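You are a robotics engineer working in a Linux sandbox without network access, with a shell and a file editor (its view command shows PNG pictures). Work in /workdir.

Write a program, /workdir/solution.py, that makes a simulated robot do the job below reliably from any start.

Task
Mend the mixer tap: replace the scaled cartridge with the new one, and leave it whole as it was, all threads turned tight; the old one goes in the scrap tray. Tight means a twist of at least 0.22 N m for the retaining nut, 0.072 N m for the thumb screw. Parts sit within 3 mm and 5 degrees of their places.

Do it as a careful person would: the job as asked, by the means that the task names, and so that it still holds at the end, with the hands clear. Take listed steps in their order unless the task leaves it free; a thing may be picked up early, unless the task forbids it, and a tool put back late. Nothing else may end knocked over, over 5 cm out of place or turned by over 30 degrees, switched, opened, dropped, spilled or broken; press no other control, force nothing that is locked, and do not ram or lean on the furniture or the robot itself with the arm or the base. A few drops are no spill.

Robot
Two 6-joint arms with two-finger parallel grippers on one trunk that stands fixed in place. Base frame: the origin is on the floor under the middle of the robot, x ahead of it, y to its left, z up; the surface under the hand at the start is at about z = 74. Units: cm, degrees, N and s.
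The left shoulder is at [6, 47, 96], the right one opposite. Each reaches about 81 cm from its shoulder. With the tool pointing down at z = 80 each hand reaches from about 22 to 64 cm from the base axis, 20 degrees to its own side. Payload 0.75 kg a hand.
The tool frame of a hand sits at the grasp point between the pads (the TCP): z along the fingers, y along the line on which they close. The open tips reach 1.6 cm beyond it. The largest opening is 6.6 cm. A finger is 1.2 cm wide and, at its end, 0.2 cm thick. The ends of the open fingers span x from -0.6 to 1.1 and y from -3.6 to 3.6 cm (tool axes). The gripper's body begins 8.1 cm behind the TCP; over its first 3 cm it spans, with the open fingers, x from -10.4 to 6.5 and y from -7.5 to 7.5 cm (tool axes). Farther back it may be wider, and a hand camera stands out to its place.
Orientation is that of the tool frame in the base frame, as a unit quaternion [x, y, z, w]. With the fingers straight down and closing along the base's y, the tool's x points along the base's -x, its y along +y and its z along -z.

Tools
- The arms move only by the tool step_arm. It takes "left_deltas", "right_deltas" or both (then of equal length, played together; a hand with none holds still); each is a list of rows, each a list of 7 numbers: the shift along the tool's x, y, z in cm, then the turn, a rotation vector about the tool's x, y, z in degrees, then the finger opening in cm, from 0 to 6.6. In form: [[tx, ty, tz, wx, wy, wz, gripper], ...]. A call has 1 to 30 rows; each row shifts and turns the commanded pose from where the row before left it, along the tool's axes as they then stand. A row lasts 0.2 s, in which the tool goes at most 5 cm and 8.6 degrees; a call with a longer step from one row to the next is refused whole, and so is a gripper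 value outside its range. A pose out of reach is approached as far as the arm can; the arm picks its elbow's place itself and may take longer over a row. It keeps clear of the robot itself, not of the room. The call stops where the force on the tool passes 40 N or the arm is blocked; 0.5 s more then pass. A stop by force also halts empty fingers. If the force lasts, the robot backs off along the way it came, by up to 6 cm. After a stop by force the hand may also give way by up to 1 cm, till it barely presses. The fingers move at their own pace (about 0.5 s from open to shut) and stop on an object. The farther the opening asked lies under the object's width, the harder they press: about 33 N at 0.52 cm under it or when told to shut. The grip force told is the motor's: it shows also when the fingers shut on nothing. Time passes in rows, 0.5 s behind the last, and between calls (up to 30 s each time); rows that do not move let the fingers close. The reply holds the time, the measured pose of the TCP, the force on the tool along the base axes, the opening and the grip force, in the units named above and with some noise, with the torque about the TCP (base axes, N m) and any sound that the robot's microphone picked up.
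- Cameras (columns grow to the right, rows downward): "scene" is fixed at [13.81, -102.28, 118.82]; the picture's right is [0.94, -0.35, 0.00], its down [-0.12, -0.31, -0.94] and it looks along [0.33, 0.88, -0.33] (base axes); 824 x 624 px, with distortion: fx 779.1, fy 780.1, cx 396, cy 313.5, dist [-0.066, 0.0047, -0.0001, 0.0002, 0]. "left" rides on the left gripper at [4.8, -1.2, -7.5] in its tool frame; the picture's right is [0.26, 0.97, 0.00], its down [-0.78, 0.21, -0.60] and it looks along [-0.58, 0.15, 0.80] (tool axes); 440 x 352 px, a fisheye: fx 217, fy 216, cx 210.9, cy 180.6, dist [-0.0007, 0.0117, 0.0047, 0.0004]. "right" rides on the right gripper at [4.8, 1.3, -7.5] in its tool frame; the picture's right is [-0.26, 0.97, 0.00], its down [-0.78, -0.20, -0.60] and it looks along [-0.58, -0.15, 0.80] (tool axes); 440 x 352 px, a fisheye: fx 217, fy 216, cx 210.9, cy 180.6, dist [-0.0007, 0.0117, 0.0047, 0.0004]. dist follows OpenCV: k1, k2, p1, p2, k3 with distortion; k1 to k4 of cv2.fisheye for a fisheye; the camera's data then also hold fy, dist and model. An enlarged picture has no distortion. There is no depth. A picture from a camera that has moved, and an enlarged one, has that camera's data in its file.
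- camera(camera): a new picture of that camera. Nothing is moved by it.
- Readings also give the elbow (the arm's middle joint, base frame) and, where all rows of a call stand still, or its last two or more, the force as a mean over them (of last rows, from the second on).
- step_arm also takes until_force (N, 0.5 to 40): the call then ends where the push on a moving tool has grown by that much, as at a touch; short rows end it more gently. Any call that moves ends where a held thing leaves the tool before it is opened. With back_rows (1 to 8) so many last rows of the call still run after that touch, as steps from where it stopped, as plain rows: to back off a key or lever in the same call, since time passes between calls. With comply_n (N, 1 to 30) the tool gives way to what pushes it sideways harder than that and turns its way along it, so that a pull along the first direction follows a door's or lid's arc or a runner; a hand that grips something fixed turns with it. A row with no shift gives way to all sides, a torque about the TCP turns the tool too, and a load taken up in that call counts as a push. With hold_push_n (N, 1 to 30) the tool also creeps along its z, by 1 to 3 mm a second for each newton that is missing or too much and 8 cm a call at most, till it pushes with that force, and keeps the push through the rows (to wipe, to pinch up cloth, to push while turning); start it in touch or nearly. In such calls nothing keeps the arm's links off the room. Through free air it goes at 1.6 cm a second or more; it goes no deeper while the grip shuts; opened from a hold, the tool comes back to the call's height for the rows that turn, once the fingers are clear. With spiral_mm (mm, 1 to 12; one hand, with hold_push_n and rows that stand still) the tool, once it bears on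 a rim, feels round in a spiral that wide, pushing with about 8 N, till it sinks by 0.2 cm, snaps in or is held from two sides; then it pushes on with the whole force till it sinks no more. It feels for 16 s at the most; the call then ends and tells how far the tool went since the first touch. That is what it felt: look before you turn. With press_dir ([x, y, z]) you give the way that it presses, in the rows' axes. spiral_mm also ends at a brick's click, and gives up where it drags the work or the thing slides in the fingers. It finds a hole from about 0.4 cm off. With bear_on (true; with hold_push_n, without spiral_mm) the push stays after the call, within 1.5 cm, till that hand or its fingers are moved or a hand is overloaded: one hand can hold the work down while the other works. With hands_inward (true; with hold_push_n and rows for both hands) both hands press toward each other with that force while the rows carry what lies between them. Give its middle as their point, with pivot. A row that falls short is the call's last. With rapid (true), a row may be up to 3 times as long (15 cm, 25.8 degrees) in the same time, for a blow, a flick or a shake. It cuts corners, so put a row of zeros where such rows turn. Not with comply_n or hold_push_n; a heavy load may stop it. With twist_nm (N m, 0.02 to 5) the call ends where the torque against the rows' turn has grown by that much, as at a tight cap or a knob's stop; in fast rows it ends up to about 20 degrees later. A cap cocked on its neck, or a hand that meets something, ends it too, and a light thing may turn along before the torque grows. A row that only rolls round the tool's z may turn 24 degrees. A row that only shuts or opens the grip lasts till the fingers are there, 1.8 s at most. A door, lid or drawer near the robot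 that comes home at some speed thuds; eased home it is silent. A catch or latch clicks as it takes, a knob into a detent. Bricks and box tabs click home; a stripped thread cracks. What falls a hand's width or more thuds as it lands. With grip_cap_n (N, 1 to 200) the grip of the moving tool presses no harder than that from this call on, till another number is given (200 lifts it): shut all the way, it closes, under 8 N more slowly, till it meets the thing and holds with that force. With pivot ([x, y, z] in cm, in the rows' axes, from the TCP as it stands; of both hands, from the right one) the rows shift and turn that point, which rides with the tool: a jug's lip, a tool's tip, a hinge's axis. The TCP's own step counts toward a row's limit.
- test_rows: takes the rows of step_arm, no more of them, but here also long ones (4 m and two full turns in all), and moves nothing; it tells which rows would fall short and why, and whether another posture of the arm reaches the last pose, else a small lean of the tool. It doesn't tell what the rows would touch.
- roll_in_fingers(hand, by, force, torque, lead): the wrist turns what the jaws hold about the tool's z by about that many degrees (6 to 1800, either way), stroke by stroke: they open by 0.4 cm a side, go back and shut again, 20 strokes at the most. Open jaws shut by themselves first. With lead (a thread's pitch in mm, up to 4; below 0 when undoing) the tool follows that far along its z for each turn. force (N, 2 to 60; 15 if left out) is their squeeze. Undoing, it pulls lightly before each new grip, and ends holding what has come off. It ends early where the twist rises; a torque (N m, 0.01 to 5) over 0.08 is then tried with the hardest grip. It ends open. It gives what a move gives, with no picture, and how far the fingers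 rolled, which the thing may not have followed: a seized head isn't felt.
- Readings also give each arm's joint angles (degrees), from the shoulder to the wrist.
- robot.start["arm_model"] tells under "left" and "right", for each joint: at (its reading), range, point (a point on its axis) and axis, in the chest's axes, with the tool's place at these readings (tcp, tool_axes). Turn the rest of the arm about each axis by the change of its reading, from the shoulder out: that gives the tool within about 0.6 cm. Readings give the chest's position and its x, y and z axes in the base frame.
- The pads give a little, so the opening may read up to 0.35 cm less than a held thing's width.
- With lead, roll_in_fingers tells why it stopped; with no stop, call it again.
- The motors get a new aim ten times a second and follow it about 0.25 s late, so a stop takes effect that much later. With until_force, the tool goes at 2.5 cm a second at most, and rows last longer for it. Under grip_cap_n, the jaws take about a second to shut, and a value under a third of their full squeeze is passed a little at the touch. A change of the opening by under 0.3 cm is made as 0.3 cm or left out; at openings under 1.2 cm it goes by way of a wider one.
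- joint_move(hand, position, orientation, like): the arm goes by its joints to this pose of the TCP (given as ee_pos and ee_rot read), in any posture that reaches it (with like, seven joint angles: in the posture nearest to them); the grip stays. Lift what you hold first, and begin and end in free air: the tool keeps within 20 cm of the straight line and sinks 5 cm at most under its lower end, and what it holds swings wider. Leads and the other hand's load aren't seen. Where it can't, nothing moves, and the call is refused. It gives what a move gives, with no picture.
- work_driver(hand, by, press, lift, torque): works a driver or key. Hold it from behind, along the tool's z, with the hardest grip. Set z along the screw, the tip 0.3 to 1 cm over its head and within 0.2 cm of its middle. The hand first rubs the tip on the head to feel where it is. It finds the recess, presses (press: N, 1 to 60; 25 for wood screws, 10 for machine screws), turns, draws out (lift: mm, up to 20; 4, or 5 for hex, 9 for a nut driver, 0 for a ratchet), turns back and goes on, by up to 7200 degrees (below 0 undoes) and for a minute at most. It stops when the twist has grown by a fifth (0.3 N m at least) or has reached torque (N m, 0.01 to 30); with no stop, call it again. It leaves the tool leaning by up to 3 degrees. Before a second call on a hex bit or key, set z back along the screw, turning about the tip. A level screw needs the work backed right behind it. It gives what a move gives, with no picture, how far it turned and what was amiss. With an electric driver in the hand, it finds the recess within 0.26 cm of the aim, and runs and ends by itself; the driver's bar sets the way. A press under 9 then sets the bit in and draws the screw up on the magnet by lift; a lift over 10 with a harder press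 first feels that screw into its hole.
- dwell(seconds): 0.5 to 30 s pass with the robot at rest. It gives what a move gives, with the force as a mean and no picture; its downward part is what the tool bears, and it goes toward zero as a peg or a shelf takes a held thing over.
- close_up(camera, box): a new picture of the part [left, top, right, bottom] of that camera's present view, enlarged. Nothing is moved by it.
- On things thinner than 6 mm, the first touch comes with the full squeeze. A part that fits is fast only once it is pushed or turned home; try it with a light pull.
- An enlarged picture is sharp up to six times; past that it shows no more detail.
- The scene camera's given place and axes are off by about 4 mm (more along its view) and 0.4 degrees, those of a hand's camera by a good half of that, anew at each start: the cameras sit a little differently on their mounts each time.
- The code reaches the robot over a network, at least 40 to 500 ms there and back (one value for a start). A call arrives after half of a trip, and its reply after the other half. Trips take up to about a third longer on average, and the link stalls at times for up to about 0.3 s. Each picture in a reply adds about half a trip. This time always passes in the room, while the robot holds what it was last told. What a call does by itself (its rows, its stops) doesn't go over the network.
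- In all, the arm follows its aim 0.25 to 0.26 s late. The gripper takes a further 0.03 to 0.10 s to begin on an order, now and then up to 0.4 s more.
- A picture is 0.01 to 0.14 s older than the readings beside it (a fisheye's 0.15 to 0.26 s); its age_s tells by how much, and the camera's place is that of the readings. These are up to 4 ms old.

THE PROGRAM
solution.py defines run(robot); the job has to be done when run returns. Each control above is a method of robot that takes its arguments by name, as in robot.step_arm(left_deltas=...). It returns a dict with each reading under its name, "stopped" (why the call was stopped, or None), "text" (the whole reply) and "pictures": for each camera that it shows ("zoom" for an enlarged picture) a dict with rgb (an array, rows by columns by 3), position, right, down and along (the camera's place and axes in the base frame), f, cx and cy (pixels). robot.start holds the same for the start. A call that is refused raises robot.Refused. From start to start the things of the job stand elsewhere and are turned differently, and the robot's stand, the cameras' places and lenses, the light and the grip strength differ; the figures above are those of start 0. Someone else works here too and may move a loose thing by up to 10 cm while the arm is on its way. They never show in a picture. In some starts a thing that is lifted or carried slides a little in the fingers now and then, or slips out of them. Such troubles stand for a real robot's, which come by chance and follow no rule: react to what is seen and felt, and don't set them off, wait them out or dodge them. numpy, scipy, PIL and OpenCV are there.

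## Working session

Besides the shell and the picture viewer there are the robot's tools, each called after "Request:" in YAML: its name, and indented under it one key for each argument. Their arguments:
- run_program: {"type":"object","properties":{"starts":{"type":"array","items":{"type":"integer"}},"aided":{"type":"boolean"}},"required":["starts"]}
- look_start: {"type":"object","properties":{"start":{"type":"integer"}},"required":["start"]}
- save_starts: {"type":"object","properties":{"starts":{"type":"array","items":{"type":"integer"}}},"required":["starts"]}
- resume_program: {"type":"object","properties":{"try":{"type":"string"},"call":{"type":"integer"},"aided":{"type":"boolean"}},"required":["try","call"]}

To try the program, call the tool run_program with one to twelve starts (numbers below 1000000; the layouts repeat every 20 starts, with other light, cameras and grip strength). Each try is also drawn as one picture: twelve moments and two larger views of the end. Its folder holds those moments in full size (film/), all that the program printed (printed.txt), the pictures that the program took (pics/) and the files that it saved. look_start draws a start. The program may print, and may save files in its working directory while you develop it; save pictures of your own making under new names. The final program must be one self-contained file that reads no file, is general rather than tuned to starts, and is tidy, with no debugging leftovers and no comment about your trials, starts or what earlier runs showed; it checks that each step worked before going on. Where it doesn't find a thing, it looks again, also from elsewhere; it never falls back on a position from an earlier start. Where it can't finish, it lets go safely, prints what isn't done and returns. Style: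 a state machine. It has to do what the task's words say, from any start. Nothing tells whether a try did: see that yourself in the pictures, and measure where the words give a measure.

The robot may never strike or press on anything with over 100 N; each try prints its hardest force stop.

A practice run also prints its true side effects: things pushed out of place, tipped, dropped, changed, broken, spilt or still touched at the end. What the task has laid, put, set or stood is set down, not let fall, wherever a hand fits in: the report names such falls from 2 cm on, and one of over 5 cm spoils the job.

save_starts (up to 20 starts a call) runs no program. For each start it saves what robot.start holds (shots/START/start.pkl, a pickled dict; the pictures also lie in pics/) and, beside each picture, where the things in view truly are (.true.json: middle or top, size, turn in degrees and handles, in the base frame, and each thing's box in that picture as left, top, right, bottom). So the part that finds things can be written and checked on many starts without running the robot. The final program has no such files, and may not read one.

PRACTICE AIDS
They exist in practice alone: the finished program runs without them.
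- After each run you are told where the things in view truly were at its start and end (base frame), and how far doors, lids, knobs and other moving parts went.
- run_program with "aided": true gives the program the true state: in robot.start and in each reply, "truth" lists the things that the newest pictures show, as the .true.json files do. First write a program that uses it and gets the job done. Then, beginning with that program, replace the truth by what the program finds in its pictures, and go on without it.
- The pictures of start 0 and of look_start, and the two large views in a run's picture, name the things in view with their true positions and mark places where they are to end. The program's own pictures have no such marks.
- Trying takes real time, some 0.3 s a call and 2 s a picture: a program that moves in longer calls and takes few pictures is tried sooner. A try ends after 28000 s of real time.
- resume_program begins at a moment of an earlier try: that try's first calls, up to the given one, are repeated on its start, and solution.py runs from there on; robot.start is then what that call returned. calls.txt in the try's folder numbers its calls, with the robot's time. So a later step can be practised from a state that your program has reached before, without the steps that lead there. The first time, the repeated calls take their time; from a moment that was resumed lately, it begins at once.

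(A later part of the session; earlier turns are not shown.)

```bash
cd /workdir/dev; cat src/70_job.py | sed -n 420,940p
```

```text
        arm.grip(0)
        if not -0.35 < arm.width - PARTS[name].width < 0.22:
            width = arm.width
            arm.grip(self.opening_for(name))
            raise self.missing(name, f"is not what the fingers shut on: that is {width} cm wide")

    def hold(self, arm, name):
        """Notes that a thing now rides between the fingers."""
        self.flaws = int(any(self.grip[1:]) or name in FALLEN or self.pose(name)[2, 2] < 0.99)
        self.belief.attach(name, arm.side, np.zeros(6))
        self.belief.loosen(name, self.sight.in_fingers(name, [0.03, 0.15, 0.03, 0.4, 0.6, 2]))
        local = self.belief.local[name]
        pad = shift(z=PARTS[name].hold - 1.4 + self.grip.rise)
        row = local[:3, :3][1] @ carry(pad)[:3] / 0.02
        self.belief.update(name, arm.side, np.outer(row, row), -row * (local @ pad)[1, 3] / 0.02)

    def sight_held(self, arm, name, also=()):
        self.check_move(arm)
        return self.sight.look(arm, name, also=also) or self.sight.look(arm, name)

    def pull(self, arm, name, force):
        """Takes hold of the gripped part and raises it a little, unless it is fast."""
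        before = self.belief.snapshot()
        self.hold(arm, name)
        free = arm.creep(0.5, force, spin=-12 * bool(PARTS[name].press))
        if not free:
            self.belief.restore(before)
            arm.grip(0)
        return free

    def lift(self, arm, name, height):
        arm.go(shift(z=height) @ arm.pose, pace=0.4, rest=1)
        self.sight_held(arm, name)

    def pick_up(self, arm, name, roll):
        self.approach(arm, name, roll)
        self.close_on(arm, name)
        if not self.pull(arm, name, 15):
            raise Setback(f"the {name} is stuck")
        self.aside.discard(name)
        self.lift(arm, name, 1.8 if name == "screw" else 1.2)

    def regard_as(self, arm, name, other):
        """Goes on with the held part under the name of another way to rest."""
        self.sight.enter(other, name, SHAPES[name].rest @ invert(SHAPES[other].rest), np.zeros(6))
        self.belief.attach(other, arm.side, np.zeros(6))
        self.sight.things.remove(name)
        return other

    def placing(self, name, pose):
        """The tool's pose that puts the held thing at `pose`."""
        return pose @ invert(self.belief.local[name])

    def upright(self, name, point, roll):
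        """The pose of the held thing, standing at a point, in which the hand has that heading."""
        return shift(*point) @ turn(z=roll - heading(self.placing(name, np.eye(4)) @ DOWN))

    def set_down(self, arm, name, pose):
        tip = self.belief.local[name][2, 3]
        self.travel(arm, self.placing(name, shift(z=2.5) @ pose))
        self.sight_held(arm, name)
        arm.go(self.placing(name, shift(z=0.7) @ pose), pace=0.5)
        arm.settle(self.placing(name, shift(z=0.5) @ pose), tip, 0.25)
        self.check_move(arm)
        if arm.creep(-1.8, 3, tip=tip):
            raise Setback(f"the {name} did not come to stand")
        self.belief.know(name, None, pose, [np.inf, np.inf, 0.08, np.inf, np.inf, np.inf])
        self.let_go(arm, name)
        self.belief.loosen(name, [0.05, 0.05, 1, 10, 10, 0.5])
        self.belief.know(name, None, shift(z=pose[2, 3] - self.pose(name)[2, 3]) @ shift(*self.pose(name)[:3, 3])
                         @ turn(z=heading(self.pose(name))), [np.inf, np.inf, 0.02, 0.05, 0.05, np.inf])
        self.withdraw(arm, 3.5)
        self.confirm(arm, name)

    def let_go(self, arm, name):
        self.belief.attach(name, None, np.full(6, 0.05))
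        arm.grip(min(arm.OPEN, arm.width + PARTS[name].room))

    def withdraw(self, arm, height):
        arm.go(shift(z=height) @ arm.pose, pace=0.8, rest=1)

    def free_place(self, arm, name, points, rolls, merit=lambda point: 0):
        """The point and heading where the held thing has room, and the hand now and for righting it, and `merit` is highest."""
        def worth(place):
            pose = self.upright(name, *place)
            hand = self.placing(name, pose)
            room = min(self.room(arm, hand, arm.width + 1.6), self.sight.clearance(apply(pose, body)))
            if PARTS[name].righted:
                room = min(room, self.room(arm, pose @ righting, arm.width + 1.6))
            return 30 * min(room, 1.2) + 4 * min(room, 3.5) + merit(place[0]) - 8 * (place[1] != rolls[0])
        body = np.vstack([SHAPES[name].corners, SHAPES[name].corners * (0.4, 0.4, 1)])
        righting = hand_at((0, 0, PARTS[name].hold - 1), -90) @ turn(y=-48) @ shift(z=-1.2)
        sideways = arm.bearing(shift(*np.mean(points, axis=0))) + np.array([-110, -80, 80, 110])
        return max(itertools.product(points, sideways if self.grip.lean or PARTS[name].righted else rolls), key=worth)

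    def put_in(self, arm, name, tray):
        """Stands the held part on a free spot in a tray; to the scrap tray it goes low, so that a slip is a short fall."""
        name = self.regard_as(arm, name, "screw on its tip") if name == "screw" else name
        height, roll = (92, -90) if tray == "tray" else (85, arm.bearing(self.pose(tray)))
        self.view_from(arm, self.pose(tray)[:3, 3], height, roll)
        self.sight_held(arm, name)
        self.confirm(arm, tray)
        x, y, _ = SHAPES[tray].corners.max(axis=0) - 3.5
        points = apply(self.pose(tray), [(x * i / 6, y * j / 6, FLOOR) for i in range(-6, 7) for j in range(-6, 7)])
        place = self.free_place(arm, name, points, [roll], lambda point: -0.1 * norm(point - self.pose("tap")[:3, 3]))
        self.set_down(arm, name, self.upright(name, *place))

    # ------------------------------------------------------------ fitting and threads

    def mount(self, arm, name, base, seat, roll, rest):
        """Lowers the held part onto the axis of `base` until it is `rest` cm over its seat."""
        part = PARTS[name]
        beneath = self.top() if base == "tap" else [base]
        over_stem = base == "tap" and name in ("nut", "dome")
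        clear = CARTRIDGE.seat + SHAPES["new"].corners[:, 2].max() - seat if over_stem else part.depth
        spin = heading(invert(self.pose(base)) @ self.upright(name, (0, 0, 0), roll))
        if part.rolls:
            spin = wrap(heading(self.belief.pose("new", base)), 90) if name == "lever" else 180 * round(spin / 180)

        def tool(height):
            return self.placing(name, self.pose(base) @ shift(z=seat + height) @ turn(z=spin))

        def height():
            return self.belief.pose(name, base)[2, 3] - seat

        def check_held(*also):
            if not self.sight_held(arm, name, also):
                self.flaws += 1
                raise Setback(f"the {name} sits askew in the fingers")
        self.travel(arm, shift(*3.5 * turn(z=heading(tool(0) @ DOWN))[:3, 0]) @ tool(clear + 2.5))
        check_held()
        self.confirm(arm, *(["tap", beneath[0]] if base == "tap" else beneath))
        self.sight.look(arm, *beneath)
        arm.go(tool(clear + 1.5), pace=1, rest=1)
        check_held()
        arm.go(tool(clear + 0.8), pace=0.5)
        if over_stem:
            arm.settle(tool(clear + 0.5), 1.6, 0.12)
            arm.go(tool(part.depth + 0.8), pace=0.4, rest=1)
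            check_held(*beneath)
        tip = self.belief.local[name][2, 3] + (name == "screw")
        home = rest + min(0.35, (part.depth - rest) / 2)
        for attempt, offset in enumerate([(0, 0), *ring(0.08, 4), *ring(0.16, 6)]):
            aim = shift(*offset) @ tool(0)
            arm.settle(shift(z=(height() if attempt else part.depth) + 0.3) @ aim, tip, 0.04)
            if norm(arm.miss(shift(z=height()) @ aim, tip)[:2]) > 0.3:
                break
            if arm.creep(max(rest, part.depth - 0.7) - height() - 0.1, 5, aim, tip):
                if height() > rest + 0.9:
                    arm.go(shift(z=rest + 0.6 - height()) @ arm.pose, pace=0.3)
                arm.creep(rest - height() - 0.5, 5, tip=tip)
            self.check_move(arm)
            if height() < home:
                return
        self.flaws += 1
        raise Setback(f"the {name} does not go on")

    def regrip(self, arm, name, last_joint):
        """Lets go of a threaded part, swings the last joint back above it, and grips it again."""
        self.belief.local[name] = shift(z=PARTS[name].seat + np.clip(self.proud, 0, PARTS[name].thread.length))
        arm.grip(self.opening_for(name))
        arm.nudge(shift(z=1.2) @ self.grip_as_turned(arm, name), 1.6)
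        arm.roll(last_joint - arm.joints[5])
        self.check_move(arm)
        self.belief.loosen("tap", [0.04, 0.04, 0, 0, 0, 0.3])
        self.sight.look(arm, "tap", name)
        self.close_on(arm, name)

    def stroke(self, arm, name, angle, **options):
        before = arm.joints[5]
        arm.roll(np.clip(before + angle, -arm.SWING, arm.SWING) - before, **options)
        self.proud -= PARTS[name].thread.pitch * (arm.joints[5] - before) / 360

    def unscrew(self, arm, name):
        """Undoes the gripped part, stroke by stroke, until a light pull lifts it."""
        thread = PARTS[name].thread
        for _ in range(2 * thread.turns + 2):
            self.stroke(arm, name, -360)
            self.check_move(arm)
            if self.proud > thread.length + thread.pitch / 8:
                self.belief.local[name] = shift(z=PARTS[name].seat + thread.length)
                self.belief.loosen(name, [0.03, 0.03, 0.1, 0.5, 0.5, 0])
                if self.pull(arm, name, 6):
                    return
            self.regrip(arm, name, arm.SWING)
        raise Setback(f"the {name} does not come off")

    def screw_in(self, arm, name):
        """Runs the gripped part down its thread, stroke by stroke, and tightens it."""
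        thread = PARTS[name].thread
        for _ in range(2 * thread.turns + 6):
            arm.send([[0, 0, 0.12, 0, 0, 0]])
            angle = 360 * self.proud / thread.pitch + 30 if self.proud > 0 else 120
            self.stroke(arm, name, angle, step=thread.pace, twist_nm=thread.snug)
            if self.proud < thread.pitch / 12 and self.tighten(arm, name):
                return
            self.regrip(arm, name, -arm.SWING)
        raise Setback(f"the {name} does not get tight")

    def tighten(self, arm, name):
        """Turns a part on in small steps, reading the twist at rest after each, and tells whether it got tight."""
        thread, twists = PARTS[name].thread, []
        self.regrip(arm, name, min(arm.joints[5], 100))
        for count in range(1, 17):
            arm.send([[0, 0, 0, 0, 0, thread.step], np.zeros(6), np.zeros(6)])
            twists.append(arm.torque[2])
            if count >= thread.steps and np.mean(twists[-thread.steps:]) > thread.tight:
                return True
            if count > 8 and np.mean(twists[-4:]) < 0.5 * thread.tight:
                break
        return False

    def press_home(self, arm, name):
        """Presses a part on from above with the fingertips, until it is heard to snap."""
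        top = self.pose(name)[:3, 3] + (0, 0, SHAPES[name].corners[:, 2].max() + 1.6)
        touch = hand_at(top, heading(arm.pose @ DOWN)) @ shift(x=-0.35)
        arm.go(shift(z=1.2) @ touch, pace=0.8)
        arm.settle(shift(z=0.9) @ touch, 1.6, 0.25)
        arm.grip(PARTS[name].press)
        if arm.width > PARTS[name].press + 0.3:
            raise Setback(f"the fingertips catch the {name}")
        arm.settle(shift(z=0.7) @ touch, 1.6, 0.08)
        if arm.creep(-1.6, 4, touch, 1.6):
            raise Setback(f"the fingertips do not meet the {name}")
        for force in (12, 20, 26, 31):
            arm.press(force)
            if arm.heard.rfind("snap") > arm.heard.rfind("pop"):
                return
        raise Setback(f"the {name} does not snap on")

    def inspect(self, arm, name):
        """Checks, from other sides too if need be, that the last part sits in its place."""
        for swing in (50, -50, None):
            if self.sight.look(arm, name, also=["new"] * (name in ("nut", "dome"))):
                return
            if swing:
                self.travel(arm, self.over_tap(PARTS[name].seat + PARTS[name].hold + 4.5, swing))
                self.sight.look(arm, "tap")
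        self.stack.pop()
        raise self.missing(name, "is not in its place")

    def lever_angle(self, arm):
        """Measures how far the lever, which has some play on its stem, is turned from the spout."""
        self.belief.loosen("lever", [0, 0, 0, 0, 0, 3])
        self.travel(arm, hand_at(self.pose("tap")[:3, 3] + (0, 0, 23), heading(self.pose("tap")) + 90))
        self.confirm(arm, "tap", "lever")
        if not self.sight.look(arm, "lever"):
            raise Setback("the lever was not made out")
        return heading(self.belief.pose("lever", "tap"))


class Job:
    """The state machine: each state does one step, checks it, and names the next."""
    PATIENCE = 140    # a step costs 1 of it, a setback more

    def __init__(self, robot):
        self.cell = Cell(robot)
        self.calibrated = self.scrapped = self.loose = False
        self.patience = self.PATIENCE
        self.finds_in_scrap = 0

    def run(self):
        state = self.survey
        while state:
            state = self.attempt(state)

    def attempt(self, state):
        try:
            return state()
        except Setback as setback:
            print(f"{state.__name__}: {setback}")
            self.patience -= setback.cost
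            return self.recover

    def recover(self):
        cell = self.cell
        for arm in (cell.right, cell.left):
            cell.back_off(arm)
        return self.resume

    def resume(self):
        """Finds what has gone missing, and goes on from where things stand."""
        cell = self.cell
        self.patience -= 1
        if self.patience < 0:
            return self.give_up
        if "tap" not in cell.sight.things:
            cell.park(cell.left)
            cell.find_tap()
        if not self.calibrated:
            return self.calibrate
        if not {"tray", "holder", "scrap"} <= cell.sight.things:
            return self.survey_trays
        if self.lost():
            return self.retrieve
        if cell.held(cell.left) in rests("old"):
            return self.scrap
        if cell.held(cell.left) or cell.held(cell.right) in rests("old"):
            return self.hand_over
        if cell.held(cell.right):
            return self.put_aside if cell.flaws or "old" in cell.stack else self.fit
        if self.fallen():
            return self.stand_up
        if self.loose:
            return self.fasten
        if cell.proud or "old" in cell.stack:
            return self.take_off
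        return self.take_over if not self.scrapped else self.straighten if cell.stack == MENDED else self.fetch

    def lost(self):
        return [part for part in MENDED + ["old"] * (not self.scrapped) if not self.cell.found(part)]

    def fallen(self):
        return [name for name, part in FALLEN.items() if part.righted and name in self.cell.sight.things]

    def take(self, name, roll=None):
        """Picks a loose part up, with the other arm if its own does not reach it, and tells which arm has it."""
        cell, place = self.cell, self.cell.pose(name)
        arm = cell.arm_for(name, place)
        if arm is cell.left:
            cell.view_from(arm, place[:3, 3] + (0, 0, 6), 90, arm.bearing(place))
            cell.sight.look(arm, "tap")
        cell.pick_up(arm, name, arm.bearing(place) if roll is None else roll)
        return arm

    def retrieve(self):
        cell, part = self.cell, self.lost()[0]
        cell.park(cell.left)
        next_up = (MENDED if self.scrapped else AS_FOUND)[len(cell.stack):][:1]
        if [part] == next_up and cell.lies_on(part, "tap") and cell.find_seated(part, "tap", PARTS[part].seat):
            cell.stack.append(part)
            cell.proud = max(0.01, cell.belief.pose(part, "tap")[2, 3] - PARTS[part].seat)
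        elif part == "screw" and cell.find_seated(part, "holder", HOLDER):
            cell.belief.attach(part, None, np.zeros(6))
            cell.aside.add(part)
        else:
            cell.find_part(part)
            self.finds_in_scrap += part == "old" and cell.lies_on(cell.found(part), "scrap")
            self.scrapped |= self.finds_in_scrap > 1    # one that fell in is set down properly, if the hand can get at it
            cell.park(cell.left)
        return self.resume

    def stand_up(self):
        """Takes a fallen part with the hand leaning, so that leaning the other way turns it up.

        Where the hand has no room to lean, it only moves the part to a place where it has.
        """
        cell, name = self.cell, self.fallen()[0]
        if self.take(name, heading(cell.pose(name)) - 90) is cell.right and cell.can_right(name, cell.belief.local[name]):
            cell.regard_as(cell.right, name, PARTS[name].righted)
        return self.resume

    def survey(self):
        cell, arm = self.cell, self.cell.right
        cell.belief.put("tray", None, shift(40, -42, TABLE_Z) @ turn(z=-90), np.ones(6))
        cell.belief.put("new", "tray", np.eye(4), np.ones(6))
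        cell.belief.put("scrap", None, shift(38, 20, TABLE_Z), np.ones(6))
        cell.belief.put("tap", None, shift(40, -10, TABLE_Z), np.ones(6))
        cell.sight.search(arm, arm.lens, cell.pose("tray"), 22, "tray")
        cell.park(cell.left)
        cell.find_tap(arm.lens)
        return self.calibrate

    def calibrate(self):
        cell = self.cell
        cell.sight_fingers(cell.right, cell.pose("tap"))
        cell.calibrate()
        cell.sight_fingers(cell.left, cell.pose("scrap"))
        self.calibrated = True
        return self.survey_trays

    def survey_trays(self):
        cell = self.cell
        if "scrap" not in cell.sight.things:
            cell.hunt(cell.left, cell.last_place("scrap", 0), "scrap")
            cell.park(cell.left)
        if not {"tray", "holder"} <= cell.sight.things:
            cell.find_tray()
        return self.resume

    def take_off(self):
        cell, arm = self.cell, self.cell.right
        name, part = cell.stack[-1], PARTS[cell.stack[-1]]
        cell.approach(arm, name, arm.bearing(cell.pose("tap")) - arm.SWING + 8 if part.thread else heading(cell.pose("tap")) + 90)
        cell.close_on(arm, name)
        if part.thread and cell.proud < part.thread.length + 0.4:
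            cell.unscrew(arm, name)
        elif not cell.pull(arm, name, 15):
            raise Setback(f"the {name} does not come off")
        cell.stack.pop()
        cell.proud = 0.0
        cell.lift(arm, name, part.depth + 0.7)
        return self.resume

    def put_aside(self):
        cell, arm = self.cell, self.cell.right
        name = cell.held(arm)
        if name == "screw" and cell.flaws < 2:
            _, roll = cell.free_place(arm, name, [cell.pose("holder")[:3, 3] + (0, 0, HOLDER + 1)], [-90])
            cell.mount(arm, name, "holder", HOLDER, roll, 0.0)
            cell.let_go(arm, name)
            cell.aside.add(name)
            cell.withdraw(arm, 3)
            cell.confirm(arm, name)
        elif name == "screw":
            cell.put_in(arm, name, "tray")
            cell.identify(name)
        else:
            cell.put_in(arm, name, "tray")
            cell.aside |= {name} - set(FALLEN)
        return self.resume

    def hand_over(self):
        """Only the left arm reaches the scrap tray, and only the right one the parts tray: a part is set down between them."""
        cell = self.cell
        giver, taker = (cell.right, cell.left) if cell.held(cell.right) else (cell.left, cell.right)
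        name = cell.held(giver)

        def lack(arm, point):
            return arm.lack(hand_at(point + (0, 0, 10), 0))

        def merit(point):
            return -0.5 * max(-2, cell.outlying(point)) - 3 * max(0, lack(taker, point))
        grid = [np.array([x, y, TABLE_Z]) for x in np.arange(NEAR_X + 3, FAR_X - 6) for y in range(-12, 13)]
        points = [point for point in grid if lack(giver, point) < 0 and lack(taker, point) < 2 and cell.outlying(point) < 1.5]
        if not points:
            raise Setback("there is no place that both arms reach")
        rolls = taker.bearing(shift(35, 0)) + np.array([0] if name in rests("old") else [0, -90, 90])
        cell.set_down(giver, name, cell.upright(name, *cell.free_place(giver, name, points, rolls, merit)))
        cell.park(giver)
        return self.resume

    def take_over(self):
        self.take(self.cell.found("old"))
        return self.resume

    def scrap(self):
        cell, arm = self.cell, self.cell.left
        cell.put_in(arm, cell.held(arm), "scrap")
        self.scrapped = True
        cell.park(arm)
        return self.resume

    def fetch(self):
        name = MENDED[len(self.cell.stack)]
        self.take(name, 0 if PARTS[name].rolls else -90)
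        return self.resume

    def fit(self):
        cell, arm = self.cell, self.cell.right
        name, tap = cell.held(arm), cell.pose("tap")
        part = PARTS[name]
        roll = arm.bearing(tap) if part.thread else heading(tap) + 90
        arm.heard = ""
        cell.mount(arm, name, "tap", part.seat, roll, part.thread.length if part.thread else 0.15 * bool(part.press))
        cell.belief.attach(name, "tap", np.zeros(6))
        cell.stack.append(name)
        cell.proud, self.loose = part.thread.length if part.thread else 0.0, True
        return self.fasten

    def fasten(self):
        cell, arm = self.cell, self.cell.right
        name = cell.stack[-1]
        part = PARTS[name]
        cell.seat(name)
        if arm.opening > 0:
            cell.approach(arm, name, arm.bearing(cell.pose("tap")))
            cell.close_on(arm, name)
        if part.thread:
            cell.screw_in(arm, name)
        arm.grip(cell.opening_for(name))
        if part.press:
            cell.press_home(arm, name)
        cell.proud, self.loose = 0.0, False
        cell.withdraw(arm, 1.5 if part.press else 3.5)
        arm.grip(cell.opening_for(name))
        cell.inspect(arm, name)
        return self.resume

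    def straighten(self):
        cell, arm = self.cell, self.cell.right
        for _ in range(3):
            angle = cell.lever_angle(arm)
            if abs(angle) < 2.5:
                return self.finish
            cell.approach(arm, "lever", heading(arm.pose @ DOWN))
            cell.close_on(arm, "lever")
            arm.roll(angle, 2)
            arm.grip(cell.opening_for("lever"))
            cell.belief.local["lever"] = cell.belief.local["lever"] @ turn(z=-angle)
            cell.withdraw(arm, 3.5)
        if abs(cell.lever_angle(arm)) > 4:
            raise Setback("the lever does not stay in line with the spout")
        return self.finish

    def finish(self):
        for arm in (self.cell.right, self.cell.left):
            self.cell.park(arm)

    def give_up(self):
        """Sets down what the hands hold, gets them clear, and tells what is left to do."""
        cell = self.cell
        for arm, place in ((cell.right, "tray"), (cell.left, "scrap")):
            with contextlib.suppress(Setback):
                cell.back_off(arm)
                if cell.held(arm):
                    cell.put_in(arm, cell.held(arm), place)
            with contextlib.suppress(Setback):
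                cell.park(arm)
        done = [name for name in cell.stack[:len(cell.stack) - (self.loose or cell.proud > 0)] if "old" not in cell.stack]
        print("Not done:", *["the old cartridge is not in the scrap tray;"] * (not self.scrapped),
              "not fitted:", ", ".join(name for name in MENDED if name not in done))


def run(robot):
    Job(robot).run()
```

```bash
cd /workdir/dev; cat src/60_sight.py; grep -n "def tap_shape" -A32 src/30_shapes.py; grep -n "NEAR_X" src/*
```

```text
# ---------------------------------------------------------------- seeing things

class Standpoint(NamedTuple):
    """Stands in for an arm as it was when it took a picture."""
    side: str
    eye: str
    width: float


class Sight:
    """Finds things in the hands' pictures, and keeps the belief in step with what these show."""
    STANDING = np.array([1, 1, 0.02, 0.05, 0.05, 1])
    TOTTER = np.array([0, 0, 0.4, 6, 6, 0])
    SLIDE = np.array([0.15, 0.05, 0.45, 1.5, 5.0, 3.0])
    PAD = shift(z=1.2)

    def __init__(self, belief):
        self.belief = belief
        self.things = set()

    def enter(self, name, parent, pose, sigma):
        self.belief.put(name, parent, pose, sigma)
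        self.things.add(name)

    def clearance(self, points, *ignored):
        """How far the points are from everything that is not carried."""
        return min((SHAPES[name].distance(apply(invert(self.belief.pose(name)), points)) for name in self.things
                    if name not in ignored and self.belief.parent[name] not in self.belief.chains), default=np.inf)

    def blockers(self, arm, name=None):
        shapes = {other: SHAPES[other] for other in self.things} | {arm.side: finger_shape(arm.width)}
        return [(shape, self.belief.pose(other, arm.eye)) for other, shape in shapes.items() if other != name]

    def in_fingers(self, name, sigma):
        """The covariance of a held thing that may have moved by `sigma`, along the tool's axes and about the pads."""
        change = carry(invert(self.PAD) @ self.belief.local[name])
        return change @ np.diag(np.square(sigma)) @ change.T

    def doubt(self, name):
        """How a thing may have moved unseen."""
        parent = self.belief.parent[name]
        if parent in self.belief.chains:
            return self.in_fingers(name, self.SLIDE)
        return np.diag(np.square([0.3, 0.3, 0, 0, 0, 3] if parent is None else np.zeros(6)))

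    def measure(self, arm, view, name, least):
        """Looks for a thing in a picture near where it is believed to be, and gives the fit if it was good enough to use."""
        shape, doubt = (finger_shape(arm.width), np.zeros((6, 6))) if name == arm.side else (SHAPES[name], self.doubt(name))
        pose, spread, blockers = self.belief.pose(name, arm.eye), self.belief.spread(name, arm.eye), self.blockers(arm, name)
        fit = Fit(view, shape, pose, spread, blockers)
        if doubt.any() and (fit.share < 0.9 or fit.surprise > 2.5):
            wide = Fit(view, shape, pose, spread + doubt, blockers)
            fit = wide if wide.share > fit.share + (0.03 if fit.surprise < 4 else -0.03) else fit
        if fit.share < least or fit.count < 20 or fit.surprise > 6:
            return None
        if fit.evidence(spread + doubt) > fit.evidence(spread) + 2:
            self.belief.loosen(name, doubt)
        self.belief.update(name, arm.eye, fit.information, fit.pull)
        return fit

    def fit(self, arm, view, name, least=0.55):
        """Measures a thing, and tells how well it was seen, from 0 to 1."""
        fit = self.measure(arm, view, name, least)
        return fit.score if fit else 0.0

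    def enlarge(self, arm, *names, room=0.6):
        """Takes a picture that just holds the named things."""
        points = []
        for name in names:
            pose = self.belief.pose(name, arm.eye)
            shape = finger_shape(arm.width) if name == arm.side else SHAPES[name]
            edges = apply(pose, shape.edges(invert(pose)[:3, 3])[:, :3])
            margin = room + 2 * np.sqrt(np.diag(self.belief.spread(name, arm.eye))[:3].max())
            margin = max(margin, 3.0 - np.ptp(edges[:, 0]) / 2)
            points += [edges + (margin, margin, 0), edges - (margin, margin, 0)]
        return arm.picture(np.vstack(points))

    def around(self, arm, point, radius):
        """Takes a picture of what stands on the ground round a point."""
        return arm.picture(apply(invert(self.belief.pose(arm.eye)), point + prism(ring(radius, 8), 0, 3)))

    def look(self, arm, *names, also=()):
        """Measures the named things in a new picture, and tells whether it showed the first of them."""
        view = self.enlarge(arm, *names)
        return [self.fit(arm, view, name) for name in (*names, *also)][0] > 0

    def candidates(self, arm, view, name, ground, reach):
        """Likely poses of a thing that stands on the xy plane of `ground`, within `reach` of its origin."""
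        shape, in_eye = SHAPES[name], invert(self.belief.pose(arm.eye)) @ ground
        headings = np.arange(0, shape.period or 1, 10) - shape.period / 2
        poses = [ground @ pose for pose in view.candidates(shape, in_eye, reach, headings, self.blockers(arm, name))]
        return [pose for pose in poses if name not in PARTS or self.clearance(apply(pose, [[0, 0, 0.8]]), name) > 0.3][:4]

    def sighted(self, arm, name, pose, sigma, totter=0):
        """Enters a standing thing that was made out to `sigma` (cm) against the camera, wherever that truly is."""
        self.enter(name, None, pose, self.STANDING * [10, 10, 1, 1, 1, 20] + totter)
        self.belief.know(name, arm.eye, self.belief.pose(name, arm.eye), [sigma, sigma, np.inf, np.inf, np.inf, 5])

    def best(self, trials, least):
        """Makes each trial on the belief as it is, and keeps what came of the best one, if that is good enough."""
        before = outcome = self.belief.snapshot(), set(self.things)
        for trial in trials:
            score = trial()
            if score > least:
                least, outcome = score, (self.belief.snapshot(), set(self.things))
            self.belief.restore(before[0])
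            self.things = set(before[1])
        self.belief.restore(outcome[0])
        self.things = outcome[1]
        return outcome is not before

    def orient(self, arm, name):
        """Tries a standing thing at every heading in a new picture, and keeps the one that fits best."""
        def trial(angle):
            self.belief.local[name] = self.belief.local[name] @ turn(z=angle)
            self.belief.loosen(name, [0.05, 0.05, 0, 0, 0, 6])
            return self.fit(arm, view, name)
        view = self.enlarge(arm, name)
        return self.best([partial(trial, angle) for angle in range(0, SHAPES[name].period, 15)], 0.55)

    def search(self, arm, view, ground, reach, name):
        """Finds a standing thing anew."""
        def trial(pose):
            self.sighted(arm, name, pose, 0.6)
            return self.fit(arm, view, name, 0.5)
        return self.best([partial(trial, pose) for pose in self.candidates(arm, view, name, ground, reach)], 0.5)

    def search_part(self, looks, ground, reach, part):
        """Finds a part in the way of resting that fits best in all the looks, each a standpoint and its picture."""
        def trial(name, pose):
            self.sighted(looks[0][0], name, pose, 0.6, self.TOTTER)
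            fits = [self.measure(*look, name, 0.5) for look in looks]
            gap = apply(self.belief.pose(name), SHAPES[name].corners)[:, 2].min() - ground[2, 3]
            par = 0.5 + max(0, -0.6 * (gap + 0.35), 0.1 * (gap - 0.4))    # it can lie on something, but not in the ground
            return all(fits) and sum((fit.score - par) * np.sqrt(fit.count) for fit in fits)
        trials = [partial(trial, name, pose) for name in rests(part) if name not in UNSTEADY
                  for pose in self.candidates(*looks[0], name, ground, reach) if NEAR_X < pose[0, 3] < FAR_X]
        return self.best(trials, 0.75 * len(looks) * (part != "screw"))

    def remember(self, arm):
        """Keeps an arm's standpoint in the belief, so that its picture can be used after it has moved on."""
        for name, source in (("past", arm.side), ("past eye", arm.eye)):
            self.belief.put(name, source, np.eye(4), np.zeros(6))
            self.belief.attach(name, None, np.zeros(6))
        return Standpoint("past", "past eye", arm.width)
171:def tap_shape(rough):
172-    shape = Shape(180, rough).loop(oblong(8.0, 7.5), 0.37, COOL, 0.3).mark(COOL, 4).solid(prism(oblong(7.9, 7.4), 0, 0.3))
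173-    shape.solid(prism(oblong(4.7, 3.7), 0.4, 4.2)).round(4, 12.3, 2.52)
174-    return shape.solid(prism(oblong(1.7, 5.8, -5.8), 6, 10.5)) if rough == 1 else shape
175-
176-
177-def lever_shape():
178-    shape = Shape(360).round(0, 2.2, 2.05, 1.97).solid([(x, y, z + rise) for x in (-1.1, 1.1) for z in (1.4, 1.95)
179-                                                        for y, rise in ((-1.5, 0), (-8.7, 0.75))])
180-    for side in (-1, 1):
181-        shape.line((side * 1.15, -2.4, 2), (side * 1.04, -6.5, 2.4), (side, 0, 0))
182-    shape.circle(1.96, 2.2).mark(COOL, 3)
183-    return shape.circle(0.28, 2.27).circle(0.225, 2.15, COOL, (0.5, -3.07)).circle(0.225, 2.15, RED, (-0.5, -3.07))
184-
185-
186-def cartridge_shape(tint, mark):
187-    shape = Shape(180).round(0, 3.35, 1.74, tint=tint).circle(1.74, 3.35).circle(1.74, 0.05, tint).mark(mark, 2)
188-    shape.round(3.35, 4.72, 1.195, tint=ANY).circle(1.195, 3.5).circle(1.195, 4.72).mark(np.negative(mark))
189-    shape.loop(oblong(0.27, 0.27), 6.55, DARK, 0.1).mark(DARK, 4)
190-    shape.solid(prism(oblong(0.5, 0.5), 4.7, 6.55)).loop(oblong(0.5, 0.5), 6.6, ANY, 0.1).loop(oblong(0.5, 0.5), 4.72, ANY, 0.1)
191-    for side in (-1, 1):
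192-        shape.solid(prism([(side * x, y) for x in (1.65, 2.0) for y in (-0.38, 0.38)], 2.7, 3.45))
193-        shape.line((side * 2.0, -0.38, 3.45), (side * 2.0, 0.38, 3.45), (side, 0, 0), ANY, 0.05).mark(mark)
194-        shape.line((side * 1.65, -0.38, 3.45), (side * 1.65, 0.38, 3.45), (-side, 0, 0), ANY, 0.08)
195-        for y in (-0.38, 0.38):
196-            shape.line((side * 1.7, y, 3.45), (side * 2.0, y, 3.45), (0, np.sign(y), 0), ANY, 0.05)
197-    return shape
198-
199-
200-def whole_lever():
201-    shape = Shape(360).round(0, 2.2, 2.05, tint=ANY).circle(2.08, 0, face=-1).circle(2.0, 2.15, face=1).circle(0.74, 0, face=-1)
202-    shape.solid([(x, y, z + rise) for z in (1.5, 1.95) for y, rise, half in ((-1.5, 0, 1.05), (-8.7, 0.85, 0.9))
203-                 for x in (-half, half)])
src/30_shapes.py:233:NEAR_X, FAR_X = 21.0, 58.0    # the free strip of the table
src/60_sight.py:139:                  for pose in self.candidates(*looks[0], name, ground, reach) if NEAR_X < pose[0, 3] < FAR_X]
src/70_job.py:191:            inward = np.clip(spot[0, 3], NEAR_X + 6, FAR_X - 7) - spot[0, 3]
src/70_job.py:843:        grid = [np.array([x, y, TABLE_Z]) for x in np.arange(NEAR_X + 3, FAR_X - 6) for y in range(-12, 13)]
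```

```bash
cd /workdir; ls -d */ | head -60; ls runs 2>/dev/null | tail; D=$(ls -d */*041* 2>/dev/null | head -1); echo $D; cat dev/exp4.py; cat dev/tail.py | head -120
```

```text
dev/
pics/
runs/
shots/
start0/
040_start213
040_start66
041_start192
041_start209
041_start212
041_start213
041_start214
041_start215
041_start216
041_start217
runs/041_start192
# deliberate faults: start -> [drop (part, state, where, nth, fraction) | event (state, part, nth, code)]
import os

CTX = []; COUNT = {}; NOW = [None]
def _ctx(cls, name):
    f = getattr(cls, name)
    @functools.wraps(f)
    def g(s, *a, **k):
        key = (s.held(a[0]), NOW[0], name); COUNT[key] = COUNT.get(key, 0) + 1
        CTX.append((*key, COUNT[key]))
        try: return f(s, *a, **k)
        finally: CTX.pop()
    setattr(cls, name, g)
for n in ('lift', 'travel'): _ctx(Cell, n)
_send2 = Arm.send
def _send3(s, rows, **k):
    hit = next((p for p in PLAN if len(p) == 5 and CTX and p[:4] == CTX[-1]), None)
    if hit is None: return _send2(s, rows, **k)
    PLAN.remove(hit); n = max(1, min(int(hit[4] * len(rows)), len(rows) - 1, 24)); w = min(6.6, s.width + 1.0)
    rr = [[*map(float, r), 0.] for r in rows[:n]] + [[*map(float, r), w] for r in rows[n:n + 2]] + [[0.] * 6 + [w]] * 2 + [[0.] * 7] * 2
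    s.take(L.step_arm(**{s.side + '_deltas': rr})); s.take(L.step_arm(**{s.side + '_deltas': [[0.] * 7]})); s.stopped = 'dropped on purpose'; say('** DROP', hit, status(s))
Arm.send = _send3
_att = Job.attempt; LIMIT = 2600
def moved(name, dx, dy, dz):
    b = J.cell.belief; P = b.pose(name); N = shift(*P[:3, 3]) @ shift(dx, dy) @ turn(z=dz) @ shift(*-P[:3, 3])
    for n in [name] + (['holder', *J.cell.aside] if name == 'tray' else []):
        if b.parent[n] is None: b.local[n] = N @ b.local[n]
def flip(*chain):
    cell = J.cell; arm = cell.right
    cell.aside.discard(chain[0])
    for a, b in zip(chain, chain[1:]):
        keep = PARTS[a], PARTS[b]
        PARTS[a] = PARTS[a]._replace(righted=b, rolls=(-90, 90)); PARTS[b] = PARTS[b]._replace(righted=None)
        try:
            if a == chain[0]: cell.belief.local[a] = cell.belief.local[a] @ turn(z=arm.bearing(cell.pose(a)) - 95 - 90 - heading(cell.pose(a)))
            for _ in range(3):
                cell.pick_up(arm, a, heading(cell.pose(a)) + 90)
                if cell.can_right(a, cell.belief.local[a]): break
                cell.grip = Grip(0, 1)
                rolls = arm.bearing(cell.pose('tray')) + np.array([-95, 95])
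                cell.view_from(arm, cell.pose('tray')[:3, 3], 92, -90)
                x = apply(cell.pose('tray'), [(i * 1.5, j * 1.5, FLOOR) for i in range(-4, 5) for j in range(-4, 5)])
                PARTS[a] = PARTS[a]._replace(righted=None)
                cell.set_down(arm, a, cell.upright(a, *cell.free_place(arm, a, x, -90)))
                PARTS[a] = PARTS[a]._replace(righted=b)
            cell.regard_as(arm, a, b); cell.put_in(arm, b, 'tray')
        finally: PARTS[a], PARTS[b] = keep
    cell.forget(chain[-1])
def far(name, x, y):
    cell = J.cell; P = cell.pose(name); J.hand_over(); arm = cell.left; cell.park(cell.right); place = cell.pose(name)
    cell.view_from(arm, place[:3, 3] + (0, 0, 6), 90, arm.bearing(place)); cell.sight.look(arm, 'tap', arm.side)
    cell.pick_up(arm, name, arm.bearing(place))
    pts = [np.array([x + i, y + j, TABLE_Z]) for i in range(-6, 7, 2) for j in range(-4, 13, 2)]
    cell.set_down(arm, name, cell.upright(name, *cell.free_place(arm, name, pts, arm.bearing(place), lambda p: -norm(p[:2] - (x, y)))))
    cell.park(arm); cell.belief.local[name] = cell.belief.local[name] @ shift(5, 5); cell.forget(name)
def _att1(s, state):
    NOW[0] = state.__name__; cell = s.cell
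    env = dict(state=state.__name__, stack=cell.stack, job=s, held=cell.held(cell.right) or cell.held(cell.left), top=cell.stack[-1] if cell.stack else None, mending=s.scrapped)
    for p in list(PLAN):
        if len(p) == 2 and eval(p[0], env):
            PLAN.remove(p); say('** EVENT', p); NOW[0] = 'event'; s.patience = 130
            try: eval(p[1])
            except Setback as e: print('event', e); return s.recover
            if not p[1].startswith('moved'): return s.resume
            NOW[0] = state.__name__
    if NOW[0] == 'resume' and not s.lost() and not s.fallen() and s.patience < 90 and not COUNT.get(('pat', len(cell.stack), s.scrapped)):
        COUNT['pat', len(cell.stack), s.scrapped] = 1; say('patience was', s.patience); s.patience = 90
    if STOP and (not PLAN or NOW[0] == 'fetch' and 'fetch' in STOP or s.scrapped and 'scrapped' in STOP) and eval(STOP, env): say('STOP'); return None
    return _att(s, state)
Job.attempt = _att1
def run(robot):
    global PLAN, STOP
    state = begin(robot); k = int(os.getcwd().split('start')[-1]); PLAN, STOP = PLANS.get(k, ([], None)); PLAN = list(PLAN)
    if STATE: PLAN = [p for p in PLAN if p in globals().get('KEEP', [])]
    drive(J, state)
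# ---- dev instrumentation
import traceback, functools, gc, resource
L = None; LIMIT = 2600
def say(*a): print(f'[{L.n} {L.t:.0f}s]', *a, *([time.strftime('%X')] if str(a[0]).startswith(('==', 'EXC')) else []), file=L.out, flush=True)
_fits = []
_Fit0 = Fit.__init__
def _Fit1(s, *a): _Fit0(s, *a); _fits.append(s)
Fit.__init__ = _Fit1
_fit0 = Sight.measure
def _fit1(s, arm, view, name, *a):
    _fits.clear(); r = _fit0(s, arm, view, name, *a)
    f = _fits[-1] if len(_fits) > 1 and _fits[-1].share > _fits[0].share + .03 else _fits[0]
    say('   fit', name, 'OK' if r else 'FAIL', 'n', f.count, 'share', *['%.2f' % g.share for g in _fits], 'sur %.1f' % f.surprise, f.twist)
    if not hasattr(view, 'tag'):
        view.tag = f'{L.n:03d}_{name}'; view.fits = {}
    if name not in view.fits or view.fits[name].share <= f.share: view.fits[name] = f
    cv2.imwrite(view.tag + '.jpg', overlay(view, view.fits.values(), 1), [1, 85])
    _fits.clear()
    return r
Sight.measure = _fit1
_pic0 = Arm.picture
def _pic1(s, *a):
    gc.collect(); v = _pic0(s, *a)
    open(f'{L.n:03d}.pkl', 'wb').write(dumps(dict(view=v, belief=s.belief, width=s.width, side=s.side, things=set(J.cell.sight.things), truth=L.truth)))
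    return v
Arm.picture = _pic1
def _view_get(s): return {k: v for k, v in s.__dict__.items() if k not in ('log', 'light', 'fits', 'tag', 'blurred')}
View.__getstate__ = _view_get
NAMES = dict(old='scaled cartridge', new='new cartridge', nut='retaining nut', dome='dome shroud', lever='mixer lever', screw='thumb screw', cover='screw cover')
def status(a):
    return f'p{a.pose[:3, 3]} F{a.force} Tz {a.torque[2]} q6 {a.joints[5]:.1f} w {a.width} {a.squeeze} {a.stopped or ""} ' + ' '.join(l for l in L.last['text'].split('\n') if 'heard' in l)
def trace(cls, name, after=None, before=False):
    f = getattr(cls, name)
    @functools.wraps(f)
    def g(s, *a, **k):
        short = [x.side if isinstance(x, Arm) else round(x, 2) if isinstance(x, float) else x for x in a if not isinstance(x, (np.ndarray, View, list))]
        if before: say(name, *short)
        r = f(s, *a, **k)
        if after: say(' ', name, *short, '->', *after(s, a, r))
        return r
    setattr(cls, name, g)
for n in ('approach', 'mount', 'set_down', 'unscrew', 'screw_in', 'tighten', 'hunt', 'find_tray', 'find_tap', 'calibrate', 'identify', 'find_seated', 'regard_as'): trace(Cell, n, before=True)
trace(Arm, 'settle', lambda s, a, r: [r, s.miss(a[0], a[1] if len(a) > 1 else 0), 'elbow %.0f' % s.joints[2]])
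trace(Arm, 'creep', lambda s, a, r: [r, status(s)])
trace(Cell, 'choose_grip', lambda s, a, r: [np.round(s.grip, 1), 'wt %.0f' % a[0].wrist_turn(s.grip_pose(a[1], s.grip)), 'room %.1f' % s.room(a[0], s.grip_pose(a[1], s.grip), s.opening_for(a[1]), a[1], 'holder')])
trace(Cell, 'free_place', lambda s, a, r: [r])
trace(Cell, 'identify', lambda s, a, r: [r and (s.found(a[0]), s.pose(s.found(a[0]))[:3, 3], round(heading(s.pose(s.found(a[0])))), round(np.degrees(np.arccos(np.clip((s.pose(s.found(a[0])) @ SHAPES[s.found(a[0])].rest)[2, 2], -1, 1))))), {k: v for k, v in L.truth.get(NAMES[a[0]], {}).items() if k in ('centre', 'yaw', 'tilt')}])
trace(Arm, 'press', lambda s, a, r: [status(s)])
trace(Cell, 'lever_angle', lambda s, a, r: [r, 'truth', L.truth.get('mixer lever', {}).get('yaw'), L.truth.get('mixer body', {}).get('yaw')])
trace(Arm, 'roll', lambda s, a, r: [status(s)])
trace(Cell, 'close_on', lambda s, a, r: [status(a[0])])
trace(Cell, 'lift', lambda s, a, r: [to_twist(s.belief.local[a[1]] @ DOWN)[:3], s.belief.local[a[1]][:3, 2]])
_look0 = Sight.look
def _look1(s, arm, *names, **k):
    r = _look0(s, arm, *names, **k); n = names[0]; t = L.fresh.get(NAMES.get(n.split()[0]))
    if t: P = s.belief.pose(n); say('   truth', n, t['centre'], t['foot_top_z'], 'yaw', t['yaw'], 'tilt', t['tilt'], '| belief', P[:3, 3], 'yaw %.0f tilt %.1f' % (heading(P), np.degrees(np.arccos(min(1, P[2, 2])))))
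    return r
Sight.look = _look1
def drive(job, state):
    try:
        while state:
            say('== STATE', state.__name__, job.cell.stack, resource.getrusage(0).ru_maxrss // 1024, 'MB')
            open(f'state_{L.n:03d}_{state.__name__}.bin', 'wb').write(dumps((L.n, L.truth, job, state.__name__)))
            state = job.attempt(state)
            if L.t > LIMIT: print('dev time limit'); break
    except Exception as e:
        say('EXC', traceback.format_exc()); print('EXC at', L.n, repr(e))
    print('end', L.n, job.cell.stack); say('== END')
_sb = Setback.__init__
def _sb1(s, *a): _sb(s, *a); say('!! SETBACK', *a, '| truth', {k: (t['centre'], t['yaw'], t['tilt']) for k, t in L.truth.items() if 'centre' in t and 'tilt' in t})
Setback.__init__ = _sb1
_send0 = Arm.send
def _send1(s, rows, **k):
    _send0(s, rows, **k)
    if 'heard' in L.last['text'] or s.stopped: say('  **', s.side, status(s))
    elif len(rows) == 3 and rows[0][5] and not np.any(rows[1]): say('  probe', status(s))
Arm.send = _send1
def begin(robot):
    global L, J
    L = Link(robot); L.out = open('log.txt', 'w')
    if STATE:
        L.n, tr, J, name = loads(open(STATE, 'rb').read(), L); L.truth = {**tr, **L.truth}; J.patience = 100; J.cell.__dict__.setdefault('grip', Grip(0)); J.cell.swings = itertools.cycle((70, -70, 0)); return getattr(J, name)
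    J = Job(L); return J.survey
def run(robot):
    state = begin(robot); drive(J, state)
```

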